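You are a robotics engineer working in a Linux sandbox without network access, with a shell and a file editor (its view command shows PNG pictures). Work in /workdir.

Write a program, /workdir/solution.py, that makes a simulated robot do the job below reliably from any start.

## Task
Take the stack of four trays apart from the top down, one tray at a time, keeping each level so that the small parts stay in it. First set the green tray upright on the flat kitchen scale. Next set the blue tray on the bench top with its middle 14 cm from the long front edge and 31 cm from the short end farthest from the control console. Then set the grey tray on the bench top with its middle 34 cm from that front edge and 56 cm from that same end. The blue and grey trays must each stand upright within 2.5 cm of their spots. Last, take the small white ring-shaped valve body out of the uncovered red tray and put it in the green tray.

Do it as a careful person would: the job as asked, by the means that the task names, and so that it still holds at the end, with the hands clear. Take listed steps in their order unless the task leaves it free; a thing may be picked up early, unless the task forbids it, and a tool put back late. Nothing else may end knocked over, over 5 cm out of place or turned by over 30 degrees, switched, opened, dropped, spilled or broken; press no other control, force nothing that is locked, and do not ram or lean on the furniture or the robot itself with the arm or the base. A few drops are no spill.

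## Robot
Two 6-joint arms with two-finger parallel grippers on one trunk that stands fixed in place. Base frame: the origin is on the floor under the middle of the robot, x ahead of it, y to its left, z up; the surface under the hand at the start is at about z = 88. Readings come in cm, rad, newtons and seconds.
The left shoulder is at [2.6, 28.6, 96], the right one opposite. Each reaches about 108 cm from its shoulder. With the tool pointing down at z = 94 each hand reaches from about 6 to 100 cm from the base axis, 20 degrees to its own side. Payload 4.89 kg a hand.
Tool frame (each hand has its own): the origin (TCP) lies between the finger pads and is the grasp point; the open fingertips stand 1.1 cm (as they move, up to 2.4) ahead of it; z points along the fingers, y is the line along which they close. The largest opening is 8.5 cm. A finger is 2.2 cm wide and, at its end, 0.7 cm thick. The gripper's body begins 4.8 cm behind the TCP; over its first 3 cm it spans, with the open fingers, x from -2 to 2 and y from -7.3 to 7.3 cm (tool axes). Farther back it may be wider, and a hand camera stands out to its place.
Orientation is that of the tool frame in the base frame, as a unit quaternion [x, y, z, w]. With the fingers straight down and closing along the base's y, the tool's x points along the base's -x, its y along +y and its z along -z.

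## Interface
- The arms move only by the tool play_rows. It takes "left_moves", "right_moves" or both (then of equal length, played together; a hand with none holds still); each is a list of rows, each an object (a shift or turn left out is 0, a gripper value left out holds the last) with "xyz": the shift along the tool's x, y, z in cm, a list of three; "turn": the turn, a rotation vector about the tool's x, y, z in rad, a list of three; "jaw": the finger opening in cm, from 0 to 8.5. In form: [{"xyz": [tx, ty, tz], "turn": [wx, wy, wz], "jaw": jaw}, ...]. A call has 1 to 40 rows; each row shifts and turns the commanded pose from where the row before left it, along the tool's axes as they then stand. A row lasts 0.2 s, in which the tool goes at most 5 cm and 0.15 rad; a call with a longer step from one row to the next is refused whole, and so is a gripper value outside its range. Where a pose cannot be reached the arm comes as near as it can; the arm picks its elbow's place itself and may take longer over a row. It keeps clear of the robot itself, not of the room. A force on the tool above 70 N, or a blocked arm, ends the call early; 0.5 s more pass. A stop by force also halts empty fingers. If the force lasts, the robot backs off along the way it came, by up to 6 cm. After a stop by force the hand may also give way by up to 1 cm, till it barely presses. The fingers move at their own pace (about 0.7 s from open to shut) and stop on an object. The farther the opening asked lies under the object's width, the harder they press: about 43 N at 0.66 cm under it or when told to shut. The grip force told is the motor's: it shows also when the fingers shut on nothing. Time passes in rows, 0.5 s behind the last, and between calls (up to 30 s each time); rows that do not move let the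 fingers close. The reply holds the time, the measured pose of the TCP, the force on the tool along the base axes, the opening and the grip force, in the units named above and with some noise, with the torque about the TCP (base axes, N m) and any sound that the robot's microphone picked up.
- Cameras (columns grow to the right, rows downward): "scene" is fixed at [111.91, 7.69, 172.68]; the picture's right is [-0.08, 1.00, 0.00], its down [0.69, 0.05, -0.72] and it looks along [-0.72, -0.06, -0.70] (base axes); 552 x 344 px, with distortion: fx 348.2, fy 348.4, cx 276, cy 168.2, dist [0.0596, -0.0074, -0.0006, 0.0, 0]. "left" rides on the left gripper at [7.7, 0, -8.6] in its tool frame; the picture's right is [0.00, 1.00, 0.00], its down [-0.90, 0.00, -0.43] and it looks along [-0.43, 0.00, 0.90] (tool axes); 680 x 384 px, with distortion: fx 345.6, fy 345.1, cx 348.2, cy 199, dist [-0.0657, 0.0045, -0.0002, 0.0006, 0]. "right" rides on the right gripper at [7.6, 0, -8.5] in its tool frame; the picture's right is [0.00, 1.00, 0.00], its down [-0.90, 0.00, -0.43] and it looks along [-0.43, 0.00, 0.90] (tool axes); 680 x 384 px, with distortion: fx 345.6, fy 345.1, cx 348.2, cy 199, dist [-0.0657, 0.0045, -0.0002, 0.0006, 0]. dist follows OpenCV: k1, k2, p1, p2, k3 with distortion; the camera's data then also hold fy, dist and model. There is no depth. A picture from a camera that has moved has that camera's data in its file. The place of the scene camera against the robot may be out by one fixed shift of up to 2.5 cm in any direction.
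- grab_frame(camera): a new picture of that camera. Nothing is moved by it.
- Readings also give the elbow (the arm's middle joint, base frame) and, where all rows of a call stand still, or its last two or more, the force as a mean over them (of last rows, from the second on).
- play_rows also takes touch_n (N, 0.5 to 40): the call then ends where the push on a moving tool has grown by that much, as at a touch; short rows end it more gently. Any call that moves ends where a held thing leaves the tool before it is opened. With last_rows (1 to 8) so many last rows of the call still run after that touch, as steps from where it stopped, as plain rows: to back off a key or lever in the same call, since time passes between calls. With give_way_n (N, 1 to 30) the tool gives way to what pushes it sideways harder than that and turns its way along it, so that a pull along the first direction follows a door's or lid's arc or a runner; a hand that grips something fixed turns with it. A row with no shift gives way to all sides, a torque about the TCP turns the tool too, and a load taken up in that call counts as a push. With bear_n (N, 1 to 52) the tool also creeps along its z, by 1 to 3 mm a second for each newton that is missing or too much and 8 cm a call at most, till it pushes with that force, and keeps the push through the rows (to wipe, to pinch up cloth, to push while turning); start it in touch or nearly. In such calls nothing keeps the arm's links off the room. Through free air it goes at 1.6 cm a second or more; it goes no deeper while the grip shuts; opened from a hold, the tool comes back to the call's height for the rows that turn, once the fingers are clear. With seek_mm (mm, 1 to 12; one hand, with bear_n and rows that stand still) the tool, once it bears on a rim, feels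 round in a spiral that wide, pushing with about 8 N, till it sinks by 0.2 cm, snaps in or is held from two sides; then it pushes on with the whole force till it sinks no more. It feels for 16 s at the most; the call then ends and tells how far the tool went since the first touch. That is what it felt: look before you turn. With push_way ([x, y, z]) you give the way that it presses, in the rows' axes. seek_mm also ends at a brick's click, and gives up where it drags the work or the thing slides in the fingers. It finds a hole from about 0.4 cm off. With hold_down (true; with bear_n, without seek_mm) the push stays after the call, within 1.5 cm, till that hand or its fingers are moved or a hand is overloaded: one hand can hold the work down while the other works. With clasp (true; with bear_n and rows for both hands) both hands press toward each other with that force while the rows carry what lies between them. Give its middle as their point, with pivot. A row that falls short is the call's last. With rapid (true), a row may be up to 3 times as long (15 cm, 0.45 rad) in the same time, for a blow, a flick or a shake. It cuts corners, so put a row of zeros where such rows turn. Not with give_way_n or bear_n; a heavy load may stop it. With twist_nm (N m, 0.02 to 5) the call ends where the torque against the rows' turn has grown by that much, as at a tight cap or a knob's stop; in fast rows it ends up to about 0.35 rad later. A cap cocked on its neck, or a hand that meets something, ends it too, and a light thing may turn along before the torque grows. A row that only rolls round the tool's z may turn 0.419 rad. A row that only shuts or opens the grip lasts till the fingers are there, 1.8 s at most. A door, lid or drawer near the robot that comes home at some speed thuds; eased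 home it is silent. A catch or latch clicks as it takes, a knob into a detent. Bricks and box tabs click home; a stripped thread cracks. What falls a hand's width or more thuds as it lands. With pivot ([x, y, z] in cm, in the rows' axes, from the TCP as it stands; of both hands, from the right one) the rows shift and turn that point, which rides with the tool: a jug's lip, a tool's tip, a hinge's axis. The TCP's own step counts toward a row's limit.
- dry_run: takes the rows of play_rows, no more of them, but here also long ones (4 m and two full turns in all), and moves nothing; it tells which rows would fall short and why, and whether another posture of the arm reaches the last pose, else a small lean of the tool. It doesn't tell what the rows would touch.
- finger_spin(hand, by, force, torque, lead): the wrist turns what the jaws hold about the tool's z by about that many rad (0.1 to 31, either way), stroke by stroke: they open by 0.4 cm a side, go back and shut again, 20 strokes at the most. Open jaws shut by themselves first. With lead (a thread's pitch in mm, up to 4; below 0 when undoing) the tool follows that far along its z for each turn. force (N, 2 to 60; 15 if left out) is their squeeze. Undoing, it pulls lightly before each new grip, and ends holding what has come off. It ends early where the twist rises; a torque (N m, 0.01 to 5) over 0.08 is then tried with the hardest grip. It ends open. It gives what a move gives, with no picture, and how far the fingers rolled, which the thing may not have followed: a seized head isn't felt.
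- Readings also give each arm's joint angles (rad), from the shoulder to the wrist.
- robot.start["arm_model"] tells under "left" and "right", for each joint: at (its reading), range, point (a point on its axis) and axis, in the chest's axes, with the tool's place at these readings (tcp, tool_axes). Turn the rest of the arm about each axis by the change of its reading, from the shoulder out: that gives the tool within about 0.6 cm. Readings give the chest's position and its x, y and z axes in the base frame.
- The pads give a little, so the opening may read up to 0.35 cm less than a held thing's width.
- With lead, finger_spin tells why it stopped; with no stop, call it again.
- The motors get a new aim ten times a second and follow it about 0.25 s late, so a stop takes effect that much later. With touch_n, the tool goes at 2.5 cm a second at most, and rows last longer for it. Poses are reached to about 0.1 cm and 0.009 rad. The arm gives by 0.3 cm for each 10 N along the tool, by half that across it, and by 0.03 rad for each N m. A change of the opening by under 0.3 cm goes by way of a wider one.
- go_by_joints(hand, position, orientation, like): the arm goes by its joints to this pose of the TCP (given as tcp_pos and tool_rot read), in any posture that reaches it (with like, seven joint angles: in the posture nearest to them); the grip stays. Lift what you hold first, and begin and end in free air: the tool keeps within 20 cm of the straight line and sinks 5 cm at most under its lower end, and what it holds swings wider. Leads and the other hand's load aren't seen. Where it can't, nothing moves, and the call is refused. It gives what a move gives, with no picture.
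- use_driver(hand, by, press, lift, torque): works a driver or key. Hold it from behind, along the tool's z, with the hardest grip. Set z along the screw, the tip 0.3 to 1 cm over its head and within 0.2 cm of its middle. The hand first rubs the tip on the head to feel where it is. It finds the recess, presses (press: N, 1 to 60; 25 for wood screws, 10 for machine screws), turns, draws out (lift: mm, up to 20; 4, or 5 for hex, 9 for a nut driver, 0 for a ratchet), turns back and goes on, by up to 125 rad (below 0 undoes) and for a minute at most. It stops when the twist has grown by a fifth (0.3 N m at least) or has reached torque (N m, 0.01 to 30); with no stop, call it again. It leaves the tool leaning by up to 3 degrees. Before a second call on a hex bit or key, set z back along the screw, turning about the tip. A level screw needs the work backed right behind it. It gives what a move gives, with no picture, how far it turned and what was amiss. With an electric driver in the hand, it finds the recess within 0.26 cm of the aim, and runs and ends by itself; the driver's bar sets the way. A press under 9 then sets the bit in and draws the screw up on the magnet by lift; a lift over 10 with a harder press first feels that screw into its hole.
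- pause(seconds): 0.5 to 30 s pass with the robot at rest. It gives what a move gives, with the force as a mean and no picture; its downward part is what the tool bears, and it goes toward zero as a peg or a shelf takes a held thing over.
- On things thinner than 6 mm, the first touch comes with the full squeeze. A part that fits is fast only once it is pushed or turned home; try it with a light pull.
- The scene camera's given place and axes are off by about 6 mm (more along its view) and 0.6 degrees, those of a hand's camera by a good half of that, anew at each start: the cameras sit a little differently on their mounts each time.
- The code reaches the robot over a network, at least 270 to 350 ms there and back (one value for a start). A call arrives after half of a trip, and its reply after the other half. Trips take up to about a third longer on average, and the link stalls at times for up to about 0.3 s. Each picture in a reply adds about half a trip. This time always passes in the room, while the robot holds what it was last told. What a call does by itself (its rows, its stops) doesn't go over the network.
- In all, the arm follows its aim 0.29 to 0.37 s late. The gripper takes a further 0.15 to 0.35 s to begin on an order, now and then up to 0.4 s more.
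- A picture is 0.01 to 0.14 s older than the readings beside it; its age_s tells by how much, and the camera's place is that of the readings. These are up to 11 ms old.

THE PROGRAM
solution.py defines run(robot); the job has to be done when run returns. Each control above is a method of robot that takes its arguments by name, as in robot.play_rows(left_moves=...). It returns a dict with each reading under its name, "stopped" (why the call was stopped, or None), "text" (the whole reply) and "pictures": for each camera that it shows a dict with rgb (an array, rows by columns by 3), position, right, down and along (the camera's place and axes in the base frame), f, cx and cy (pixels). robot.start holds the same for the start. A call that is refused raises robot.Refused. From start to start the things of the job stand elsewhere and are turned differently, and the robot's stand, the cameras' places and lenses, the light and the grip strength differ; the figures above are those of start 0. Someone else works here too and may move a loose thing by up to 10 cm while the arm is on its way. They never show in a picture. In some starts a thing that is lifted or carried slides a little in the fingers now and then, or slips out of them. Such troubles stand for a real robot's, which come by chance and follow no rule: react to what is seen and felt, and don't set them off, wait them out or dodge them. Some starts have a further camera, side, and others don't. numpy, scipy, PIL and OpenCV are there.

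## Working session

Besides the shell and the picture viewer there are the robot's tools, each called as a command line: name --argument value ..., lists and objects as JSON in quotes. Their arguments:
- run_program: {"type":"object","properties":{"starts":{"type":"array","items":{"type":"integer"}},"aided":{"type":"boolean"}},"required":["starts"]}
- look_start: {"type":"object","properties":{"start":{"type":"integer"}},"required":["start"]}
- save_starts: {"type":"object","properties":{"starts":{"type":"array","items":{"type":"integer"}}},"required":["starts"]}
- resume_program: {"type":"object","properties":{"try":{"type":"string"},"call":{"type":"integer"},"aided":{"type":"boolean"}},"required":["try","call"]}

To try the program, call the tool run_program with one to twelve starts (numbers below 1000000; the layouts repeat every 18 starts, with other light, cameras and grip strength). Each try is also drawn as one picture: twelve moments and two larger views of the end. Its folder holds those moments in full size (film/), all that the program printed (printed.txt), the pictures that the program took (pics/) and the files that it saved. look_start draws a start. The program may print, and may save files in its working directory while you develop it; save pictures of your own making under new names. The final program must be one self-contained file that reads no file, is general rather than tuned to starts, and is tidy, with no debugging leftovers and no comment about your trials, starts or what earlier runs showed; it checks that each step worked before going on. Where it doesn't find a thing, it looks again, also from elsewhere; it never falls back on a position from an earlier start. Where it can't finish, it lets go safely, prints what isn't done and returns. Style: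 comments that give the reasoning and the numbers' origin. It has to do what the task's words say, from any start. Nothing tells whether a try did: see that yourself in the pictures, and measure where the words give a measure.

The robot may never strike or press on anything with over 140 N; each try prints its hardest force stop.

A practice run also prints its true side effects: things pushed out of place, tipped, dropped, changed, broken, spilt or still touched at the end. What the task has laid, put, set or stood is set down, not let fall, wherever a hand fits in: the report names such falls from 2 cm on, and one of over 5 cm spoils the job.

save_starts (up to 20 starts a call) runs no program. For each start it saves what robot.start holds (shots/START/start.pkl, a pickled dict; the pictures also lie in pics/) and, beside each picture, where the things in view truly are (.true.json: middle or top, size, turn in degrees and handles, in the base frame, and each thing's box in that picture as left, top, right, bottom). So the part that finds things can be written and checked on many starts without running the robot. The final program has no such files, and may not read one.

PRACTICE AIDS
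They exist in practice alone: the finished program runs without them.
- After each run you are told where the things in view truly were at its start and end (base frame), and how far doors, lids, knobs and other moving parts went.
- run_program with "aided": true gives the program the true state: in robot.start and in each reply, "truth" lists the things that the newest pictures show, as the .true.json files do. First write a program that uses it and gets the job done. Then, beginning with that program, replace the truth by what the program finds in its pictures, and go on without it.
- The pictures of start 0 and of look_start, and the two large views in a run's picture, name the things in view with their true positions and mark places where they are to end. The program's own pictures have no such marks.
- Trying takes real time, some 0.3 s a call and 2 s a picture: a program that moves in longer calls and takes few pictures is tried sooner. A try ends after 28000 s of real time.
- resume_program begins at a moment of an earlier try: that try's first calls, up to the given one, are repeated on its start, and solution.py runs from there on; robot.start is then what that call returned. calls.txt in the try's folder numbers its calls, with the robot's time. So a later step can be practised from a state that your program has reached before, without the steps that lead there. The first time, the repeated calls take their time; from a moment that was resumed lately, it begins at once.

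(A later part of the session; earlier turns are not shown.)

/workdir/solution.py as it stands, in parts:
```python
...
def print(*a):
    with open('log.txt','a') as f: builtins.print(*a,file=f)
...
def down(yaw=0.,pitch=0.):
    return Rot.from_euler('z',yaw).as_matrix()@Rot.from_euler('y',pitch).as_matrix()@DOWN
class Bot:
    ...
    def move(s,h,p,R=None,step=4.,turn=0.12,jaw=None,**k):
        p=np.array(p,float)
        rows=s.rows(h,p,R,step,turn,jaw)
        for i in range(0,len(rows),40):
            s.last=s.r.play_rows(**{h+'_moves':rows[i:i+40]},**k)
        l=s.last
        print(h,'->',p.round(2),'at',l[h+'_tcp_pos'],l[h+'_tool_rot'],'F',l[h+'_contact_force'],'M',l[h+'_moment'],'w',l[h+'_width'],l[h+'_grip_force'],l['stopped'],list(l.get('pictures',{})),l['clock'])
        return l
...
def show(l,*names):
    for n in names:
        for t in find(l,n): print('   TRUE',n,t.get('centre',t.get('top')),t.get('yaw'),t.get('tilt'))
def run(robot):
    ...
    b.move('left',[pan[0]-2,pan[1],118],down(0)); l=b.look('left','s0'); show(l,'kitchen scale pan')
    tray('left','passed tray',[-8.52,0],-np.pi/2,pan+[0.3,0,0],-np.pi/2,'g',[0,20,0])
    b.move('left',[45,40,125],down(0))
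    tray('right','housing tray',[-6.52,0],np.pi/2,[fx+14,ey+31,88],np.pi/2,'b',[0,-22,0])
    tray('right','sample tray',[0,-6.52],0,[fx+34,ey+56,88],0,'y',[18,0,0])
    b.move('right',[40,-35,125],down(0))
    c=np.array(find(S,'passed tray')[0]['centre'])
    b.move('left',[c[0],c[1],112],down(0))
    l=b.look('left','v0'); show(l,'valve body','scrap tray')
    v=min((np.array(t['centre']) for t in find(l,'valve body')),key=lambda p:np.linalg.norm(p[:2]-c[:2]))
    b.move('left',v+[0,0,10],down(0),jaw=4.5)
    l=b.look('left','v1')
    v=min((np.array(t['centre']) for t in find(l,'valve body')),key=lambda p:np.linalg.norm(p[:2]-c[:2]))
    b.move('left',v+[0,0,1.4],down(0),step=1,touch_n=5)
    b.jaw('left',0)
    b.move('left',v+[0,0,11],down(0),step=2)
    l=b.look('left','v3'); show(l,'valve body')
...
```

View /tmp/m.png

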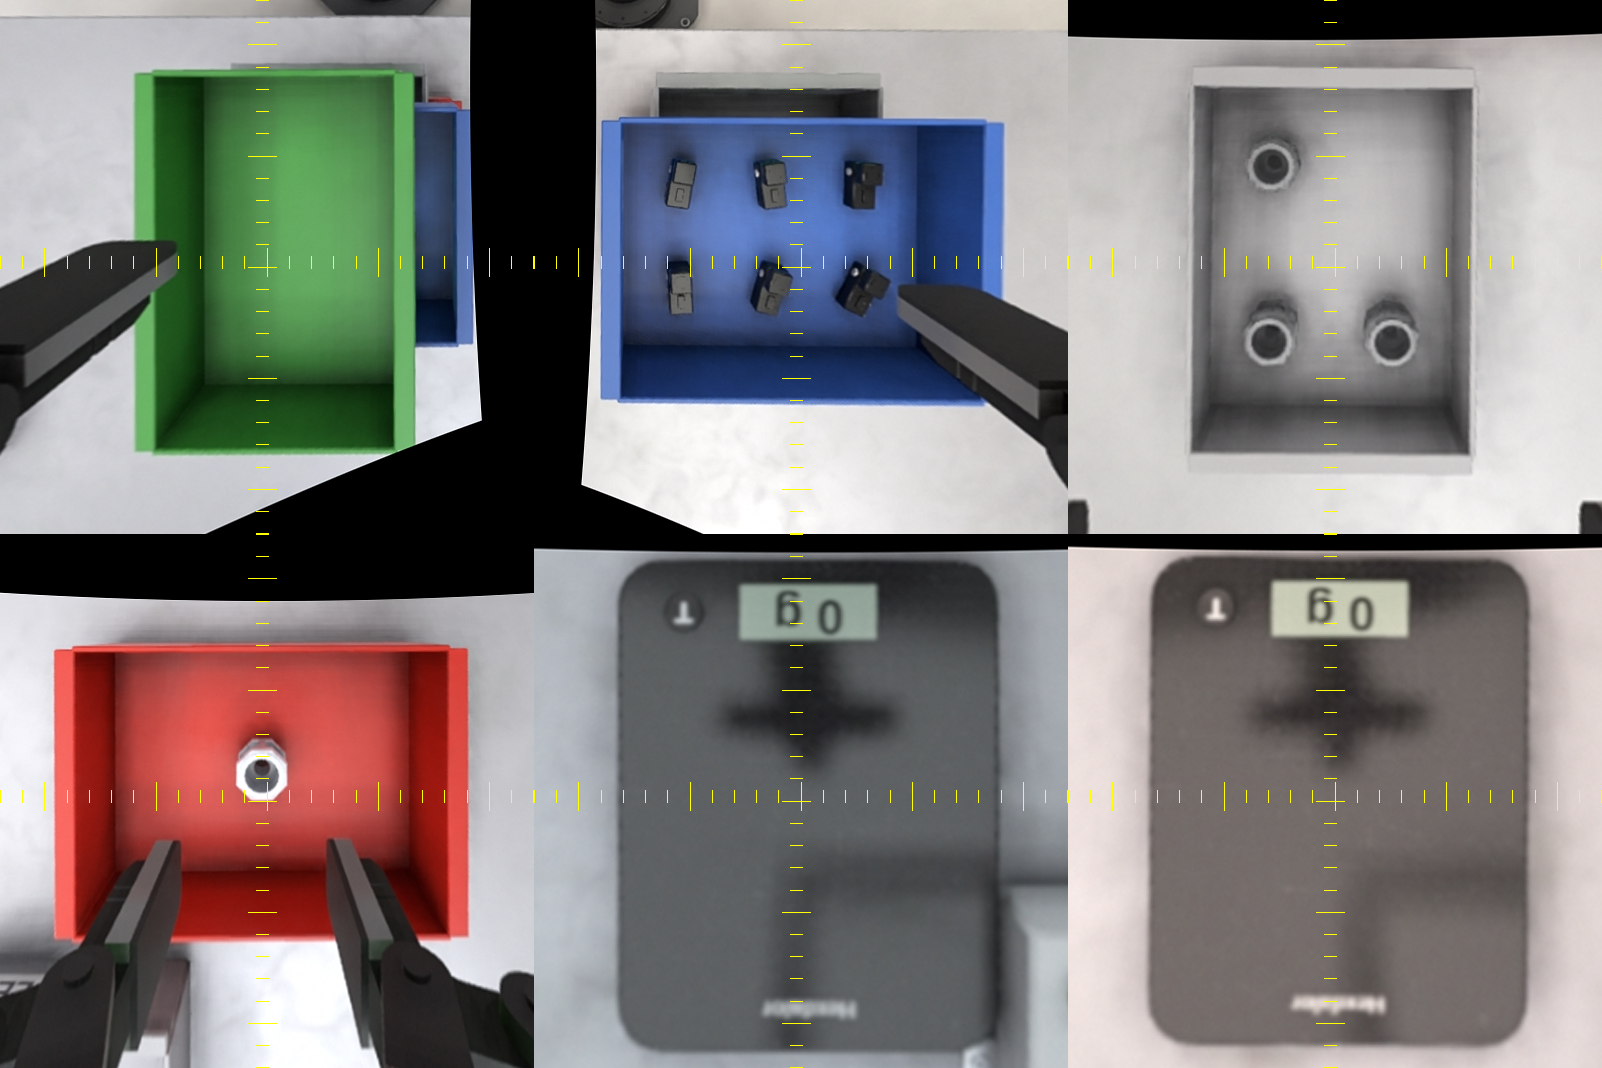

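```bash
cd /workdir; cat > dev/vision.py <<'E'
from dataclasses import dataclass

import cv2
import numpy as np
from scipy import ndimage
from scipy.optimize import least_squares
from scipy.spatial.transform import Rotation

BENCH_Z = 88.0
UP = np.array([0.0, 0.0, 1.0])


@dataclass(frozen=True)
class Thing:
    name: str
    half: tuple
    lip: float
    height: float
    hue: float = None


GREEN = Thing("green tray", (8.4, 5.4), 0.9, 4.0, 115)
BLUE = Thing("blue tray", (6.4, 8.4), 0.9, 4.5, 222)
GREY = Thing("grey tray", (6.4, 8.4), 0.9, 4.5)
RED = Thing("red tray", (6.4, 8.4), 0.9, 4.5, 0)
SCALE = Thing("scale", (11.0, 8.5), 0.0, 1.8)
WALL = 0.25


@dataclass
class Pose:
    p: np.ndarray
    R: np.ndarray

    def at(self, local):
        return self.p + np.asarray(local, float) @ self.R.T

    @property
    def yaw(self):
        return np.arctan2(self.R[1, 0], self.R[0, 0])

    @property
    def tilt(self):
        return np.arccos(np.clip(self.R[2, 2], -1, 1))


def turned(yaw):
    return Rotation.from_euler("z", yaw).as_matrix()


class View:
    def __init__(self, picture, tool, opening):
        self.rgb = np.ascontiguousarray(picture["rgb"])
        self.eye = np.array(picture["position"], float)
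        self.axes = np.array([picture[k] for k in ("right", "down", "along")], float)
        self.focal = np.array([picture["f"], picture.get("fy", picture["f"])])
        self.centre = np.array([picture["cx"], picture["cy"]])
        self.dist = np.array(picture.get("dist", np.zeros(5)), float)
        smooth = cv2.GaussianBlur(self.rgb.astype(np.float32) / 255, (0, 0), 0.7)
        self.log = np.log(smooth + 0.06)
        self.light = np.log(smooth.mean(axis=2) + 0.06)
        self.hsv = cv2.cvtColor(smooth, cv2.COLOR_RGB2HSV)
        self.free = self._beside_fingers(tool, opening)

    def _beside_fingers(self, tool, opening):
        free = np.ones(self.rgb.shape[:2], np.uint8)
        inner, tip = opening / 2 - 0.3, 2.7 - 0.018 * opening ** 2
        for side in (-1, 1):
            finger = [(x, side * y, z) for x in (-1.4, 1.4) for y, z in
                      ((inner, tip), (inner + 1.4, tip), (inner, -4.0), (inner + 2.6, -4.0))]
            link = [(x, side * y, z) for x in (-2.0, 2.0) for y, z in
                    ((inner, -2.6), (inner + 2.6, -2.6), (inner, -4.8), (7.3, -4.8))]
            for part in (finger, link):
                hull = cv2.convexHull(self.project(tool.at(part), limit=False).astype(np.int32))
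                cv2.fillConvexPoly(free, hull, 0)
        return cv2.erode(free, np.ones((5, 5)), borderValue=0).astype(np.float32)

    def project(self, points, limit=True):
        q = (np.asarray(points, float) - self.eye) @ self.axes.T
        x, y = np.moveaxis(q[..., :2] / np.maximum(q[..., 2:], 1e-3), -1, 0)
        k1, k2, p1, p2, k3 = self.dist
        r2 = np.minimum(x * x + y * y, 3.0)
        gain = 1 + r2 * (k1 + r2 * (k2 + r2 * k3))
        return np.stack([x * gain + 2 * p1 * x * y + p2 * (r2 + 2 * x * x),
                         y * gain + p1 * (r2 + 2 * y * y) + 2 * p2 * x * y], -1) * self.focal + self.centre

    def sample(self, image, points):
        uv = np.clip(self.project(points), -1e4, 1e4).astype(np.float32)
        return cv2.remap(image, uv[..., 0], uv[..., 1], cv2.INTER_LINEAR)

    def colour(self, hue):
        h, s, v = cv2.split(self.hsv)
        if hue is None:
            return (s < 0.3).astype(np.float32)
        return ((np.abs((h - hue + 180) % 360 - 180) < 32) & (s > 0.3) & (v > 0.08)).astype(np.float32)


def grid(pose, half_u, half_v, step):
    u = np.arange(-round(half_u / step), round(half_u / step) + 1) * step
    v = np.arange(-round(half_v / step), round(half_v / step) + 1) * step
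    return pose.at(np.stack(np.broadcast_arrays(u[:, None], v[None, :], 0.0), -1))


def rough_poses(view, thing, near, radius, count=3):
    step = 0.4
    reach = radius + np.hypot(*thing.half)
    du, dv = (round(h / step) for h in thing.half)
    colour = view.colour(thing.hue)
    layers = np.dstack([view.light, view.free, colour * view.free])
    found = []
    for yaw in np.radians(np.arange(-90, 90, 5)):
        frame = Pose(np.asarray(near, float), turned(yaw))
        points = grid(frame, reach, reach, step)
        light, free, hue = cv2.split(view.sample(layers, points))
        usable = cv2.erode(free, np.ones((3, 3))) > 0.99
        sides = []
        for axis, offset, length in ((0, du, 2 * dv - 3), (1, dv, 2 * du - 3)):
            slope = np.where(usable, np.gradient(light, axis=axis), 0)
            for sign in (-1, 1):
                edge = np.clip(ndimage.maximum_filter1d(sign * slope, 3, axis) / 0.08, 0, 1)
                sides.append(np.roll(ndimage.uniform_filter1d(edge, length, 1 - axis), -sign * offset, axis))
        box = (2 * du, 2 * dv)
        share = ndimage.uniform_filter(hue, box) / np.maximum(ndimage.uniform_filter(free, box), 0.5)
        score = np.mean(sides, axis=0) * share ** 2
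        score[np.linalg.norm(points - frame.p, axis=2) > radius] = 0
        score = ndimage.gaussian_filter(score, 0.7)
        best = np.unravel_index(score.argmax(), score.shape)
        found.append((score[best], Pose(points[best], frame.R)))
    found.sort(key=lambda f: -f[0])
    kept = []
    for score, pose in found:
        if score > 0.25 and all(np.linalg.norm(pose.p - k.p) > 2 or abs(np.sin(pose.yaw - k.yaw)) > 0.3 for k in kept):
            kept.append(pose)
    return kept[:count]


def outline(thing):
    hu, hv = thing.half
    corner = 0.6 if thing.lip else 2.2
    lines = [(0, hu, hv, True), (1, hv, hu, True)]
    if thing.lip:
        lines.append((1, hv + thing.lip, hu, False))
    if thing.hue is not None:
        lines.append((0, hu + WALL, hv, False))
    points, normals, inner, sides = [], [], [], []
    for axis, offset, length, is_inner in lines:
        for sign in (-1, 1):
            for t in np.linspace(corner - length, length - corner, 20):
                normal = sign * np.eye(3)[axis]
                points.append(offset * normal + t * np.eye(3)[1 - axis])
                normals.append(normal)
                inner.append(is_inner)
                sides.append(2 * axis + (sign > 0))
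    return map(np.array, (points, normals, inner, sides))


def fit_pose(view, thing, pose):
    points, normals, inner, sides = outline(thing)
    start = pose
    for width in (0.9, 0.6, 0.4, 0.3, 0.2):
        offsets = np.linspace(-width, width, 2 * round(width / 0.05) + 1)
        across = pose.at(points[:, None] + offsets[:, None] * normals[:, None])
        ahead, behind = (across + s * 0.08 * (normals @ pose.R.T)[:, None] for s in (1, -1))
        change = view.sample(view.log, ahead) - view.sample(view.log, behind)
        strength = np.where(inner[:, None], change.mean(axis=2), np.abs(change).max(axis=2))
        seen = view.sample(view.free, across).min(axis=1) > 0.99
        peak = (strength > ndimage.maximum_filter1d(strength, 3, 1) - 1e-6) & (strength > 0.025)
        peak[:, [0, -1]] = False
        merit = peak * np.minimum(strength, 0.25) * np.exp(-0.5 * (offsets / width) ** 2)
        hit = seen & (merit.max(axis=1) > 0)
        if hit.sum() < 25:
            return pose, 0.0
        pixels = view.project(across[np.arange(len(points)), merit.argmax(axis=1)])
        tangent = view.project(pose.at(points + np.cross(UP, normals) * 0.1)) - view.project(pose.at(points))
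        square = tangent[:, ::-1] * [1, -1] / np.maximum(np.linalg.norm(tangent, axis=1), 1e-9)[:, None]
        size = np.linalg.norm(pose.at(points) - view.eye, axis=1) / view.focal[0]

        def moved(d, base=pose):
            return Pose(base.p + d[:3], Rotation.from_rotvec(d[3:]).as_matrix() @ base.R)

        def misses(trial):
            return ((view.project(trial.at(points)) - pixels) * square).sum(axis=1) * size

        def cost(d):
            trial = moved(d)
            return np.r_[misses(trial)[hit], 0.03 * (trial.p - start.p), 0.5 * trial.R[:2, 2]]

        pose = moved(least_squares(cost, np.zeros(6), loss="soft_l1", f_scale=width / 5, max_nfev=12).x)
    good = hit & (np.abs(misses(pose)) < 0.15)
    per_side = [max(good[(sides == s) & (inner == k)].sum() for k in (True, False)) / 20 for s in range(4)]
    view.dbg=(per_side,pixels,good,hit)
    return pose, (good.sum() / seen.sum() if sorted(per_side)[0] > 0.25 else 0.0)


def find(view, thing, near, radius):
    fits = [fit_pose(view, thing, pose) for pose in rough_poses(view, thing, near, radius)]
    fits.sort(key=lambda f: -f[1])
    return fits
E
cat > dev/data.py <<'E'
import glob,pickle,numpy as np
from vision import *
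def load(run,tag):
    p,t=pickle.load(open(f'/workdir/runs/{run}/{tag}.pkl','rb'))
    t=t if isinstance(t,list) or t is None else t['things']
    A=np.array([p['right'],p['down'],p['along']],float).T
    C=np.array([[0,1,0],[-.9025,0,-.4307],[-.4307,0,.9025]]).T
    R=A@C.T; tool=Pose(np.array(p['position'])-R@[7.7,0,-8.55],R)
    w={'2':2.2,'4':0.3,'5':0.3,'6':0.3}.get(tag[1],8.5)
    if tag in('v1','v5'): w=4.5
    if tag in('v3','v4'): w=2.55
    if tag[0]=='e': w=8.5
    return View(p,tool,w),t
def truth(t,name): return [x for x in t if x['name']==name]
RUNS=sorted(r.split('/')[-1] for r in glob.glob('/workdir/runs/00[456]_*'))
E
cat > dev/t1.py <<'E'
import sys,os,time
from data import *
TH={'g':(GREEN,'passed tray'),'b':(BLUE,'housing tray'),'y':(GREY,'sample tray'),'v':(RED,'scrap tray'),'s':(SCALE,'kitchen scale')}
rng=np.random.default_rng(0)
for tag in sys.argv[1:]:
    E=[];T=0
    for run in RUNS:
        if not os.path.exists(f'/workdir/runs/{run}/{tag}.pkl'): continue
        v,t=load(run,tag); th,name=TH[tag[0]]; o=truth(t,name)[0]
        c=np.r_[o['centre'][:2],o['foot_top_z'][1]]
        t0=time.time(); f=find(v,th,c+np.r_[rng.uniform(-7,7,2),0],14); T+=time.time()-t0
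        if not f: print(run,tag,'none'); continue
        p,s=f[0]; yaw=np.degrees(p.yaw)-(o['yaw'] if th is not SCALE else 0)
        e=np.r_[p.p-c,(yaw+90)%180-90,np.degrees(p.tilt),s,f[1][1] if len(f)>1 else 0]; E.append(e)
        if np.abs(e[:3]).max()>0.9 or s<0.6 or e[4]>3: print(run,tag,e.round(2))
    E=np.array(E); np.set_printoptions(suppress=True,linewidth=200)
    print(tag,'mean',E.mean(0).round(2),'sd',E.std(0)[:4].round(2),'max',np.abs(E).max(0).round(2),'min support',E[:,5].min().round(2),'t',round(T/len(E),2))
E
cd dev; python3 t1.py g0 g1 g8 b0 b1 b8 y0 y1 y8 v0 v1 s0
```

```text
005_start0 g0 [-0.49 -0.2  -0.19 -0.03  1.11  0.    0.  ]
005_start1 g0 [-0.2  -0.16 -0.72  0.14  1.62  0.    0.  ]
005_start2 g0 [-0.59  0.14 -0.58 -0.55  1.77  0.    0.  ]
005_start3 g0 [  0.76   0.43   0.97 -13.85  14.99   0.44   0.  ]
005_start6 g0 [ 0.57 -0.36  0.71 14.66 11.6   0.43  0.  ]
006_start10 g0 [ 0.15 -0.05 -0.94 -0.    0.23  0.    0.  ]
006_start11 g0 [-0.47 -0.35  0.13 -0.22  1.14  0.    0.  ]
006_start12 g0 [-0.04  0.16  0.11 -0.4   0.82  0.    0.  ]
006_start13 g0 [ 0.22 -0.39 -0.27 -0.51  0.29  0.    0.  ]
006_start14 g0 [  0.72   0.76   0.67 -13.65  11.26   0.39   0.  ]
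006_start16 g0 [-0.4  -0.14 -0.33  0.13  1.36  0.    0.  ]
006_start17 g0 [ 0.16 -0.21  0.32 -0.28  0.69  0.    0.  ]
006_start7 g0 [  0.73   0.45   1.12 -15.48  17.2    0.37   0.  ]
006_start8 g0 [  0.09  -0.29   0.85 -18.83  17.77   0.42   0.  ]
006_start9 g0 [-0.33 -0.18 -0.11  0.2   0.92  0.    0.  ]
g0 mean [ 0.11 -0.07  0.02 -2.7   4.8   0.26  0.06] sd [0.47 0.32 0.61 7.66] max [ 0.76  0.76  1.12 18.83 17.77  0.91  0.35] min support 0.0 t 0.55
006_start10 g1 [ 0.03 -0.2  -0.93  0.03  0.51  0.98  0.59]
g1 mean [-0.06 -0.01 -0.23 -0.21  0.35  0.96  0.49] sd [0.17 0.35 0.41 0.25] max [0.38 0.7  0.93 0.68 0.78 0.99 0.59] min support 0.92 t 0.68
006_start10 g8 [ 0.2   0.01 -0.95 -0.    0.67  0.94  0.37]
006_start15 g8 [-0.01 -0.09 -0.53  0.35  3.53  0.75  0.36]
g8 mean [-0.06 -0.11 -0.29 -0.14  1.09  0.96  0.37] sd [0.31 0.2  0.38 0.33] max [0.72 0.42 0.95 0.76 3.53 1.   0.45] min support 0.75 t 0.74
005_start0 b0 [ 0.18  0.09 -1.09  0.17  0.94  0.88  0.33]
006_start15 b0 [ 0.53 -0.15 -1.1   0.02  0.36  0.91  0.32]
b0 mean [ 0.1  -0.03 -0.36 -0.06  0.61  0.89  0.34] sd [0.28 0.18 0.37 0.23] max [0.6  0.63 1.1  0.42 1.04 0.93 0.41] min support 0.82 t 0.64
005_start0 b1 [-0.35  0.38 -1.07  0.04  0.76  0.99  0.  ]
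005_start1 b1 [-0.87  0.11  0.41 -4.13  6.01  0.7   0.42]
006_start10 b1 [ 0.01  1.47 -0.29 -0.14  4.24  0.77  0.46]
006_start15 b1 [ 0.06  0.34 -1.03 -0.05  0.16  1.    0.  ]
b1 mean [-0.01  0.22 -0.29 -0.35  0.98  0.97  0.29] sd [0.3  0.38 0.4  0.94] max [0.87 1.47 1.07 4.13 6.01 1.   0.53] min support 0.7 t 0.68
005_start0 b8 [ 0.13  0.06 -1.1   0.14  1.25  0.89  0.4 ]
006_start15 b8 [ 0.49 -0.09 -1.08  0.17  0.54  0.96  0.37]
b8 mean [ 0.09 -0.02 -0.34 -0.01  0.8   0.9   0.37] sd [0.29 0.17 0.38 0.22] max [0.62 0.61 1.1  0.69 1.25 0.97 0.42] min support 0.84 t 0.57
005_start0 y0 [ 0.49 -0.21 -0.08  1.5   9.5   0.84  0.  ]
005_start1 y0 [-0.05  0.09 -0.52 -0.25  0.51  0.    0.  ]
005_start2 y0 [-0.22  0.19  0.06 -0.3   0.65  0.    0.  ]
005_start5 y0 [ 0.25 -0.23 -0.66  0.32  0.96  0.    0.  ]
005_start6 y0 [ 0.37  0.16 -0.72 -0.17  0.45  0.    0.  ]
006_start10 y0 [-0.58  0.03  0.02  0.09  0.17  0.    0.  ]
006_start11 y0 [ 0.04 -0.02 -0.24 -0.44  0.13  0.    0.  ]
006_start12 y0 [ 0.12  0.38  0.5  -2.    9.35  0.    0.  ]
006_start13 y0 [-0.22 -0.09 -0.55  0.3   0.41  0.    0.  ]
006_start14 y0 [ 0.29 -0.04  0.15  0.    0.5   0.    0.  ]
006_start15 y0 [ 0.55 -0.12 -1.21 -0.1   0.85  0.    0.  ]
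006_start16 y0 [ 0.4   0.02 -0.72 -0.13  0.76  0.    0.  ]
006_start17 y0 [ 0.04 -0.64 -0.66 -0.31  0.15  0.    0.  ]
006_start7 y0 [ 0.22 -0.07 -0.34 -0.25  0.2   0.    0.  ]
006_start9 y0 [ 0.08  0.11 -0.12 -0.31  0.64  0.    0.  ]
y0 mean [ 0.16 -0.03 -0.34 -0.12  1.52  0.21  0.02] sd [0.29 0.21 0.4  0.62] max [0.58 0.64 1.21 2.   9.5  1.   0.34] min support 0.0 t 0.53
005_start0 y1 [ -1.67  -3.75   1.13 -89.85   2.85   0.45   0.  ]
005_start1 y1 [-0.07 -1.03  0.69  3.56  7.38  0.    0.  ]
005_start2 y1 [-0.11  0.26 -0.42 -0.43  4.33  0.    0.  ]
006_start15 y1 [ 0.58 -0.03 -1.13 -0.06  0.43  1.    0.  ]
006_start17 y1 [ 0.13 -1.18 -0.01  2.41  4.77  0.69  0.  ]
006_start9 y1 [ 0.11  0.03 -0.44 -0.25  5.15  0.83  0.  ]
y1 mean [ 0.06 -0.3  -0.18 -4.75  1.6   0.83  0.  ] sd [ 0.5   0.91  0.5  20.66] max [ 1.67  3.75  1.13 89.85  7.38  1.    0.  ] min support 0.0 t 0.5
005_start0 y8 [ 0.18  0.15 -1.18  0.32  0.14  1.    0.33]
005_start3 y8 [ 0.44 -0.04 -0.54  0.13  6.42  0.86  0.  ]
006_start15 y8 [ 0.53 -0.1  -1.18 -0.44  0.6   0.99  0.35]
006_start8 y8 [ 0.36  0.12 -0.3  -0.23  3.4   0.77  0.  ]
y8 mean [ 0.1  -0.03 -0.45 -0.08  1.    0.96  0.04] sd [0.29 0.2  0.37 0.23] max [0.62 0.7  1.18 0.54 6.42 1.   0.35] min support 0.77 t 0.58
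006_start10 v0 [ 0.27  0.01 -0.95  0.    0.51  0.87  0.36]
006_start8 v0 [-0.31 -0.25 -0.91 -0.34  0.74  0.92  0.39]
v0 mean [-0.02 -0.12 -0.3  -0.14  0.67  0.91  0.38] sd [0.36 0.19 0.39 0.22] max [0.67 0.44 0.95 0.51 1.29 0.97 0.44] min support 0.84 t 0.47
006_start17 v1 [ 0.25  1.12 -0.16 -0.69  8.89  0.79  0.5 ]
v1 mean [-0.02 -0.01 -0.25 -0.17  1.05  0.98  0.17] sd [0.33 0.33 0.37 0.26] max [0.66 1.12 0.89 0.69 8.89 1.   0.56] min support 0.79 t 0.45
005_start0 s0 [-0.48 -0.29 -0.3   0.09  0.08  0.    0.  ]
005_start1 s0 [-0.3  -0.14 -0.87  0.04  1.78  0.    0.  ]
005_start2 s0 [-0.64  0.18 -0.64 -0.57  0.98  0.    0.  ]
005_start3 s0 [ 0.12  0.07 -0.07 -0.29  0.91  0.    0.  ]
005_start6 s0 [ 0.32 -0.03 -0.41 -0.24  0.56  0.    0.  ]
006_start10 s0 [ 0.36 -0.05 -1.08 -0.    0.3   1.    0.  ]
006_start11 s0 [-0.55 -0.44  0.08  0.02  1.18  0.    0.  ]
006_start12 s0 [-0.04  0.19  0.01 -0.37  0.51  0.    0.  ]
006_start14 s0 [-0.03  0.32  0.39  0.29  1.53  0.    0.  ]
006_start15 s0 [ 0.7  -0.05 -0.9   0.02  0.76  1.    0.  ]
006_start16 s0 [-0.43 -0.17 -0.52  0.09  0.8   0.    0.  ]
006_start17 s0 [ 0.26 -0.22  0.24 -0.29  0.66  0.    0.  ]
006_start7 s0 [-0.01 -0.13 -0.09 -0.25  0.49  0.    0.  ]
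006_start8 s0 [-0.3  -0.31 -1.01 -0.3   0.22  0.    0.  ]
006_start9 s0 [-0.3  -0.2  -0.26  0.15  0.35  0.    0.  ]
s0 mean [-0.01 -0.12 -0.37 -0.14  0.77  0.24  0.  ] sd [0.41 0.22 0.42 0.25] max [0.73 0.44 1.08 0.58 1.78 1.   0.  ] min support 0.0 t 0.51
```

```bash
cd /workdir; cat > dev/main.py <<'E'
"""Take a stack of four trays apart and move the valve body into the green tray.

A tray is wider than the jaws, so a hand pinches the middle of one of its two
plain walls from above (the other two carry a lip) and keeps the tool upright,
which keeps the tray level. The left hand serves the scale, the right hand the
two spots on the bench. Everything is found with the hand cameras, because the
scene camera may be far off or hidden. Each step is a loop of look, move and look
again, so a thing that slid, fell or was moved is simply taken up anew.

Lengths are in cm, angles in rad, forces in N, places in the base frame.
"""
from dataclasses import dataclass, replace
from itertools import product

import cv2
import numpy as np
from scipy import ndimage
from scipy.optimize import least_squares
from scipy.spatial.transform import Rotation

BENCH_Z = 88.0  # from the robot's data sheet; things are set down by touch
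UP = np.array([0.0, 0.0, 1.0])


@dataclass(frozen=True)
class Thing:
    """A thing that shows from above as a rectangle darker than its border.

    Its frame lies in the middle of its top. A tray's x axis crosses its plain
    walls; the scale's points away from its display.
    """
    name: str
    half: tuple  # half sizes of the rectangle: a tray's opening, the scale's top
    wall: float  # width of the rim at the ends of x
    lip: float  # width of the rim at the ends of y
    height: float
    hue: float = None  # in degrees; None for grey and black

    @property
    def outer(self):
        return np.add(self.half, (self.wall, self.lip))


# The sizes were measured on the things themselves.
GREEN = Thing("green tray", (8.4, 5.4), 0.25, 0.9, 4.0, 115)
BLUE = Thing("blue tray", (6.4, 8.4), 0.25, 0.9, 4.5, 222)
GREY = Thing("grey tray", (6.4, 8.4), 0.25, 0.9, 4.5)
RED = Thing("red tray", (6.4, 8.4), 0.25, 0.9, 4.5, 0)
SCALE = Thing("scale", (11.0, 8.5), 0.0, 0.0, 1.8)
VALVE = Thing("valve body", (1.3, 1.3), 0.0, 0.0, 2.3)
STACK = (GREEN, BLUE, GREY, RED)  # from the top down
TRAY_FLOOR = 0.3  # thickness of a tray's floor
DISPLAY_X = -8.5  # the scale's display and tare key lie this far from its middle

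# The tare key reaches to x = -7.7 and the scale ends at x = 11. Centred at 2.3,
# the 17.3 cm tray stands wholly on the scale and 1.3 cm clear of the key.
PAN_X = 2.3

# From the task: (distance from the front edge, distance from the short end).
SPOTS = {BLUE: (14.0, 31.0), GREY: (34.0, 56.0)}
SPOT_TOLERANCE = 2.5
MEASURING_ERROR = 0.8  # allowance for the measured edges and the measured tray

TIP = 2.4  # the shut fingertips stand this far ahead of the TCP (data sheet)
PINCH_DEPTH = 3.0  # most of the pad bears, and the tips stay above a tray's floor
PINCH_OPENING = 2.0  # the inner finger fits the 2 cm between wall and parts
CLEARANCE = 2.5  # over other things; leaves room for a load that slides down
CARRY_HEIGHT = 4.0  # over the bench: clears flat clutter, yet a fall is short
TOUCH = 4.0  # well above the force noise of 0.5 N
ATTEMPTS = 5


class Trouble(Exception):
    """A step that cannot be finished."""


# ------------------------------------------------------------------ geometry

@dataclass(frozen=True, eq=False)
class Pose:
    p: np.ndarray
    R: np.ndarray

    def at(self, local):
        return self.p + np.asarray(local, float) @ self.R.T

    def local(self, points):
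        return (np.asarray(points, float) - self.p) @ self.R

    def __matmul__(self, other):
        return Pose(self.at(other.p), self.R @ other.R)

    def inverse(self):
        return Pose(-self.p @ self.R, self.R.T)

    def raised(self, by):
        return Pose(self.p + by * UP, self.R)

    def nudged(self, step):
        """Shifted by step[:3] and turned by the rotation vector step[3:]."""
        return Pose(self.p + step[:3], Rotation.from_rotvec(step[3:]).as_matrix() @ self.R)

    @property
    def yaw(self):
        return np.arctan2(self.R[1, 0], self.R[0, 0])

    @property
    def tilt(self):
        return np.arccos(np.clip(self.R[2, 2], -1, 1))


def level(point, yaw=0.0):
    return Pose(np.array(point, float), Rotation.from_euler("z", yaw).as_matrix())


def wrap(angle, period=2 * np.pi):
    return (angle + period / 2) % period - period / 2


def gap(a, b):
    """The distance between two points, seen from above."""
    return np.linalg.norm(np.subtract(a, b)[:2])


def grid(pose, half, step):
    """Points in the pose's xy plane; x runs down the rows of the array."""
    x, y = (np.arange(-round(h / s), round(h / s) + 1) * s
            for h, s in zip(half, np.broadcast_to(step, 2)))
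    return pose.at(np.stack(np.broadcast_arrays(x[:, None], y[None, :], 0.0), -1))


def overlap(thing, pose, other, other_pose, margin):
    """Whether two things come nearer than margin, seen from above."""
    a = (tuple(pose.p[:2]), tuple(2 * (thing.outer + margin)), np.degrees(pose.yaw))
    b = (tuple(other_pose.p[:2]), tuple(2 * other.outer), np.degrees(other_pose.yaw))
    return cv2.rotatedRectangleIntersection(a, b)[0] != cv2.INTERSECT_NONE


# ------------------------------------------------------------------ pictures

@dataclass(frozen=True, eq=False)
class Camera:
    pose: Pose  # its axes: the picture's right, its down, the line of sight
    focal: np.ndarray
    centre: np.ndarray
    dist: np.ndarray

    def mounted(self, error):
        """This camera with a mounting error (shift and turn in its own axes)."""
        return replace(self, pose=self.pose @ level([0, 0, 0]).nudged(error))

    def project(self, points):
        local = self.pose.local(points)
        x, y = np.moveaxis(local[..., :2] / np.maximum(local[..., 2:], 1e-3), -1, 0)
        k1, k2, p1, p2, k3 = self.dist
        r2 = np.minimum(x * x + y * y, 3.0)  # far outside, the lens model folds back
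        gain = 1 + r2 * (k1 + r2 * (k2 + r2 * k3))
        bent = np.stack([x * gain + 2 * p1 * x * y + p2 * (r2 + 2 * x * x),
                         y * gain + p1 * (r2 + 2 * y * y) + 2 * p2 * x * y], -1)
        return np.clip(bent * self.focal + self.centre, -1e4, 1e4)


class View:
    """A hand camera's picture, to be sampled at points of the room."""

    def __init__(self, picture, mount_error):
        axes = np.array([picture[key] for key in ("right", "down", "along")], float).T
        self.camera = Camera(
            Pose(np.array(picture["position"], float), axes),
            np.array([picture["f"], picture.get("fy", picture["f"])]),
            np.array([picture["cx"], picture["cy"]]),
            np.array(picture.get("dist", np.zeros(5)), float)).mounted(mount_error)
        rgb = cv2.GaussianBlur(np.asarray(picture["rgb"], np.float32) / 255, (0, 0), 0.7)
        self.hsv = cv2.cvtColor(rgb, cv2.COLOR_RGB2HSV)
        # In logarithms a contrast does not depend on exposure or colour cast;
        # the offset keeps the grain of dark parts from counting as contrast.
        self.log_rgb = np.log(rgb + 0.06)
        self.light = np.log(rgb.mean(axis=2) + 0.06)
        self.free = np.zeros(self.light.shape, np.float32)
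        self.free[2:-2, 2:-2] = 1

    def hide(self, corners):
        """Leave out the part of the picture that a convex body covers."""
        cv2.fillConvexPoly(self.free, cv2.convexHull(self.camera.project(corners).astype(np.int32)), 0)

    def sample(self, image, points):
        pixels = self.camera.project(points).astype(np.float32)
        return cv2.remap(image, pixels[..., 0], pixels[..., 1], cv2.INTER_LINEAR)

    def shows(self, points):
        return self.sample(self.free, points) > 0.99

    def colour(self, hue):
        """1 where the picture has this hue, or, for None, hardly any colour."""
        h, s, v = cv2.split(self.hsv)
        if hue is None:
            return (s < 0.3).astype(np.float32)
        return ((np.abs(wrap(h - hue, 360)) < 32) & (s > 0.3) & (v > 0.08)).astype(np.float32)


def rough_poses(view, thing, near, radius):
    """The likeliest level poses of a thing whose top is at the height of near.

    A pose scores by how much of the rectangle's four sides is brighter outside
    than inside, and by how much of its inside has the thing's colour.
    """
    step = 0.4
    reach = radius + np.hypot(*thing.half)
    cells = [round(h / step) for h in thing.half]
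    box = [2 * c for c in cells]
    layers = np.dstack([view.light, view.free, view.colour(thing.hue) * view.free])
    scored = []
    for yaw in np.radians(np.arange(-90, 90, 5)):
        points = grid(level(near, yaw), (reach, reach), step)
        light, free, colour = cv2.split(view.sample(layers, points))
        usable = cv2.erode(free, np.ones((3, 3))) > 0.99
        sides = np.zeros_like(light)
        for axis, sign in product((0, 1), (-1, 1)):
            rise = np.where(usable, sign * np.gradient(light, axis=axis), 0)
            edge = np.clip(ndimage.maximum_filter1d(rise, 3, axis) / 0.08, 0, 1)
            along = ndimage.uniform_filter1d(edge, box[1 - axis] - 3, 1 - axis)
            sides += np.roll(along, -sign * cells[axis], axis) / 4
        share = ndimage.uniform_filter(colour, box) / np.maximum(ndimage.uniform_filter(free, box), 0.5)
        within = np.linalg.norm(points - near, axis=2) <= radius
        score = ndimage.gaussian_filter(sides * share ** 2 * within, 0.7)
        best = np.unravel_index(score.argmax(), score.shape)
        scored.append((score[best], level(points[best], yaw)))
    poses = []
    for score, pose in sorted(scored, key=lambda s: -s[0]):
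        if score > 0.25 and all(gap(pose.p, p.p) > 2 or abs(wrap(pose.yaw - p.yaw, np.pi)) > 0.3
                                for p in poses):
            poses.append(pose)
    return poses[:3]


class Edges:
    """The edges that a view shows within width of a thing's expected outline."""
    PER_LINE = 20

    def __init__(self, view, thing, pose, width):
        self.camera = view.camera
        self.points, normals, inner = self._outline(thing)
        offsets = np.linspace(-width, width, 2 * round(width / 0.04) + 1)
        across = pose.at(self.points[:, None] + offsets[:, None] * normals[:, None])
        half_step = 0.08 * (normals @ pose.R.T)[:, None]
        change = view.sample(view.log_rgb, across + half_step) - view.sample(view.log_rgb, across - half_step)
        # The rim is lit and the walls inside are shaded; the outer edge may
        # stand against anything, so there any change of colour counts.
        strength = np.where(inner[:, None], change.mean(axis=2), np.abs(change).max(axis=2))
        peak = (strength >= ndimage.maximum_filter1d(strength, 3, 1)) & (strength > 0.025)
        peak[:, [0, -1]] = False
        merit = peak * np.minimum(strength, 0.25) * np.exp(-0.5 * (offsets / width) ** 2)
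        self.seen = view.shows(across).all(axis=1)
        self.hit = self.seen & peak.any(axis=1)
        self.pixels = self.camera.project(across[np.arange(len(across)), merit.argmax(axis=1)])
        # A miss is measured square to the edge in the picture, and scaled to cm.
        placed = pose.at(self.points)
        tangent = (self.camera.project(pose.at(self.points + 0.1 * np.cross(UP, normals)))
                   - self.camera.project(placed))
        size = np.linalg.norm(placed - self.camera.pose.p, axis=1) / self.camera.focal[0]
        self.square = tangent[:, ::-1] * [1, -1] * (size / (np.linalg.norm(tangent, axis=1) + 1e-9))[:, None]

    def _outline(self, thing):
        """Points on the four inner lines, then on the outer ones, with normals."""
        lines = [(0, thing.half[0], True), (1, thing.half[1], True)]
        if thing.lip:
            lines.append((1, thing.outer[1], False))
        if thing.hue is not None:  # a grey wall's outer edge is lost against the bench
            lines.append((0, thing.outer[0], False))
        corner = 0.6 if thing.lip else 2.2  # the scale's corners are rounded
        points, normals, inner = [], [], []
        for (axis, offset, is_inner), sign in product(lines, (-1, 1)):
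            normal, along = sign * np.eye(3)[axis], np.eye(3)[1 - axis]
            for t in np.linspace(-1, 1, self.PER_LINE) * (thing.half[1 - axis] - corner):
                points.append(offset * normal + t * along)
                normals.append(normal)
                inner.append(is_inner)
        return np.array(points), np.array(normals), np.array(inner)

    def misses(self, pose, camera=None):
        """How far each edge lies from the outline at this pose; 0 where none was hit."""
        expected = (camera or self.camera).project(pose.at(self.points))
        return ((expected - self.pixels) * self.square).sum(axis=1) * self.hit

    def support(self, pose):
        """The share of the visible outline that is there; 0 if a whole side lacks."""
        good = self.hit & (np.abs(self.misses(pose)) < 0.15)
        per_side = good.reshape(-1, self.PER_LINE)[:4].mean(axis=1)
        return good.sum() / self.seen.sum() if per_side.min() >= 0.25 else 0.0


def fit_pose(view, thing, rough):
    """Draw the outline onto the picture's edges: the full pose and its support."""
    pose = rough
    for width in (0.9, 0.6, 0.4, 0.3, 0.2):
        edges = Edges(view, thing, pose, width)

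        def cost(step):
            trial = pose.nudged(step)
            # Weak pulls to the rough place and to level steady a partial view.
            return np.r_[edges.misses(trial), 0.03 * (trial.p - rough.p), 0.5 * trial.R[:2, 2]]

        pose = pose.nudged(least_squares(cost, np.zeros(6), loss="soft_l1", f_scale=width / 5, max_nfev=12).x)
    return pose, edges.support(pose)


def find_thing(view, thing, near, radius):
    """The thing's pose, or None. Chance edges support under half of an outline."""
    best, best_support = None, 0.65
    for rough in rough_poses(view, thing, near, radius):
        pose, support = fit_pose(view, thing, rough)
        if support > best_support and abs(pose.p[2] - near[2]) < 3.5:
            best, best_support = pose, support
        if best_support > 0.85:
            break
    if best is not None and thing is SCALE:
        return face_display(view, best)
    return best


def face_display(view, pose):
    """The scale's pose with the light display at its -x end; None if it has none."""
    def contrast(p):
        middle = p @ level([DISPLAY_X, 0, 0])
        display, beside = grid(middle, (1.0, 2.5), 0.25), grid(middle @ level([3, 0, 0]), (0.5, 6.0), 0.25)
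        return np.median(view.sample(view.light, display)) - np.median(view.sample(view.light, beside))

    pose = max((pose, pose @ level([0, 0, 0], np.pi)), key=contrast)
    return pose if contrast(pose) > 0.15 else None


def mount_correction(sightings, thing):
    """The camera's mounting error, from (view, pose) pairs of one level thing.

    The error turns with the hand and the thing does not, so one pose fits all
    views only with the right correction. None if no pose fits them all.
    """
    edges = [Edges(view, thing, pose, 0.2) for view, pose in sightings]
    first = sightings[0][1]

    def misses(x):
        pose = level(first.p + x[:3], first.yaw + x[3])
        return np.concatenate([e.misses(pose, e.camera.mounted(x[4:]))[e.hit] for e in edges])

    def cost(x):
        # The data sheet's spread of the mounts (0.4 cm, 0.007 rad) is the prior.
        return np.r_[misses(x), 0.05 * x[4:7] / 0.4, 0.05 * x[7:] / 0.007]

    x = least_squares(cost, np.zeros(10), loss="soft_l1", f_scale=0.05, x_scale="jac").x
    return x[4:] if np.percentile(np.abs(misses(x)), 80) < 0.1 else None


def find_bench_edge(view, around):
    """The bench's edge as a level pose on it with x outward, or None.

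    around has x roughly outward. Seen from outside, the top is brighter than the
    side face below it. Cabinet and floor give parallel lines farther out, so the
    edge is the innermost such step; it must run along most of 44 cm, which
    nothing that stands on the bench does.
    """
    def steps(frame):
        points = grid(frame, (28, 22), (0.15, 1.0))
        light, shown = view.sample(view.light, points), view.shows(points)
        usable = shown[:-2] & shown[2:]
        drop = np.sort(np.where(usable, light[:-2] - light[2:], np.inf), axis=1)
        count = usable.sum(axis=1)
        lower_third = drop[np.arange(len(drop)), count // 3]
        return np.where(count >= 22, lower_third, 0), points[1:-1, points.shape[1] // 2]

    frame = max((around @ level([0, 0, 0], turn) for turn in np.radians(np.arange(-20, 20.1, 0.25))),
                key=lambda f: np.sum(np.maximum(steps(f)[0], 0) ** 2))
    drop, places = steps(frame)
    peaks = np.flatnonzero((drop > 0.03) & (drop >= ndimage.maximum_filter1d(drop, 3)))
    return Pose(places[peaks[0]], frame.R) if len(peaks) else None


def round_blobs(mask, points, step):
    """The middles of the patches in a mask that are shaped like the valve body."""
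    mask = ndimage.binary_fill_holes(ndimage.binary_closing(mask, iterations=2))
    labels, count = ndimage.label(ndimage.binary_opening(mask, iterations=3))
    blobs = []
    for label in range(1, count + 1):
        cells = np.argwhere(labels == label)
        short, long = sorted(cv2.minAreaRect(cells.astype(np.float32))[1])
        # It is 2.6 cm across, and looks longer from the side or with its shadow.
        if short * step > 1.7 and long * step < 4.6:
            blobs.append(points[labels == label].mean(axis=0))
    return blobs


def valves_in_tray(view, tray, pose):
    """Colourless round patches within a coloured tray, at the valve's half height."""
    step = 0.08
    points = grid(pose.raised(TRAY_FLOOR + VALVE.height / 2 - tray.height), tray.half, step)
    colourless = view.sample(view.colour(tray.hue), points) < 0.5
    return round_blobs(colourless & view.shows(points), points, step)


# -------------------------------------------------------------------- motion

FINGERS_DOWN = np.diag([-1.0, 1.0, -1.0])  # the tool's axes, from the data sheet
CAMERA_IN_TOOL = np.array([7.7, 0.0, -8.6])
CAMERA_LEAN = 0.445  # the camera looks this far off the tool's z: asin(0.43)


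def tool_at(point, yaw=0.0, lean=0.0):
    """A tool pose with the fingers down, or leaning so that the camera looks down."""
    return Pose(np.array(point, float), Rotation.from_euler("ZY", [yaw, lean]).as_matrix() @ FINGERS_DOWN)


def looking_at(point, distance, yaw=0.0, lean=CAMERA_LEAN):
    """The tool pose that has point in the middle of the hand camera's picture."""
    tool = tool_at(point, yaw, lean)
    sight = np.array([-np.sin(CAMERA_LEAN), 0.0, np.cos(CAMERA_LEAN)])
    return Pose(tool.at(-CAMERA_IN_TOOL - distance * sight), tool.R)


def tool_angles(tool):
    """Yaw, lean and roll. Moving in these never winds the wrist through a half turn."""
    return Rotation.from_matrix(tool.R @ FINGERS_DOWN).as_euler("ZYX")


class Hand:
    def __init__(self, robot, side):
        self.robot, self.side = robot, side
        self.sign = 1 if side == "left" else -1
        self.reading = robot.start
        self.aim = self.tool  # the commanded pose, to which rows are relative
        self.mount_error = np.zeros(6)
        self.load = None  # the thing between the fingers

    @property
    def tool(self):
        return Pose(np.array(self.reading[f"{self.side}_tcp_pos"], float),
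                    Rotation.from_quat(self.reading[f"{self.side}_tool_rot"]).as_matrix())

    @property
    def opening(self):
        return self.reading[f"{self.side}_width"]

    def _play(self, rows, **options):
        try:
            self.reading = self.robot.play_rows(**{f"{self.side}_moves": rows}, **options)
        except self.robot.Refused as refusal:
            raise Trouble(f"the {self.side} arm refused a move ({refusal})") from refusal
        return self.reading["stopped"]

    def _follow(self, poses, jaw=None, **options):
        """Play one row per pose; True if the robot stopped on the way."""
        rows = []
        for pose in poses:
            step = self.aim.inverse() @ pose
            rows.append({"xyz": step.p.tolist(), "turn": Rotation.from_matrix(step.R).as_rotvec().tolist()})
            self.aim = pose
        if jaw is not None:
            rows[0]["jaw"] = jaw
        stopped = any(self._play(rows[i:i + 40], **options) for i in range(0, len(rows), 40))
        if stopped:
            self.aim = self.tool
        return stopped

    def move(self, *waypoints, speed=3.0, jaw=None):
        """Go through the waypoints at a mean speed in cm a row; True on arrival.

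        Easing in and out keeps loose parts from sliding. Its peak is 1.5 times
        the mean, which stays within a row's limits of 5 cm and 0.15 rad.
        """
        knots = np.array([np.r_[w.p, tool_angles(w)] for w in (self.aim, *waypoints)])
        legs = np.diff(knots, axis=0)
        lengths = np.maximum(np.linalg.norm(legs[:, :3], axis=1) / speed, np.abs(legs[:, 3:]).sum(axis=1) / 0.095)
        times = np.r_[0, np.cumsum(lengths + 1e-6)]
        t = np.linspace(0, 1, int(times[-1]) + 3)[1:]
        t = np.r_[3 * t ** 2 - 2 * t ** 3, 1] * times[-1]  # the last row lets the arm settle
        states = np.column_stack([np.interp(t, times, column) for column in knots.T])
        poses = [Pose(s[:3], Rotation.from_euler("ZYX", s[3:]).as_matrix() @ FINGERS_DOWN) for s in states]
        if self._follow(poses, jaw):
            return False
        miss = self.tool.inverse() @ self.aim
        if np.linalg.norm(miss.p) > 0.4 or Rotation.from_matrix(miss.R).magnitude() > 0.03:
            goal, self.aim = self.aim, self.tool
            if np.linalg.norm(miss.p) > 2.0 or Rotation.from_matrix(miss.R).magnitude() > 0.1:
                return False
            return not self._follow([goal, goal])
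        return True

    def feel(self, distance, step=0.3):
        """Advance along the fingers until they or their load touch; True if so."""
        count = int(np.ceil(distance / step))
        return self._follow([self.aim @ level([0, 0, distance * (i + 1) / count]) for i in range(count)],
                            touch_n=TOUCH)

    def jaw(self, opening):
        self._play([{"jaw": opening}])

    def travel(self, tool, jaw=8.5):
        """Move the empty hand: rise first, cross at the greater height, then sink."""
        top = max(self.aim.p[2], tool.p[2])
        return self.move(self.aim.raised(top - self.aim.p[2]), tool.raised(top - tool.p[2]), tool, jaw=jaw)

    def park(self):
        """Before its own shoulder, clear of the bench's things and the other arm."""
        if not self.travel(tool_at([38, 42 * self.sign, BENCH_Z + 38])):
            raise Trouble(f"the {self.side} hand could not get out of the way")

    def look(self):
        picture = self.robot.grab_frame(camera=self.side)["pictures"][self.side]
        view = View(picture, self.mount_error)
        # The fingers and their links, from the data sheet with 0.3 cm to spare;
        # the tips draw back from 2.4 to 1.1 cm as they open.
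        inner, tip = self.opening / 2 - 0.3, TIP + 0.3 - 0.018 * self.opening ** 2
        finger = (1.4, ((inner, tip), (inner + 1.4, tip), (inner, -4.0), (inner + 2.6, -4.0)))
        link = (2.0, ((inner, -2.6), (inner + 2.6, -2.6), (inner, -4.8), (7.3, -4.8)))
        for (half_width, profile), sign in product((finger, link), (-1, 1)):
            view.hide(self.tool.at([(x, sign * y, z) for x in (-half_width, half_width) for y, z in profile]))
        return view


# ----------------------------------------------------------------------- job

class Job:
    def __init__(self, robot):
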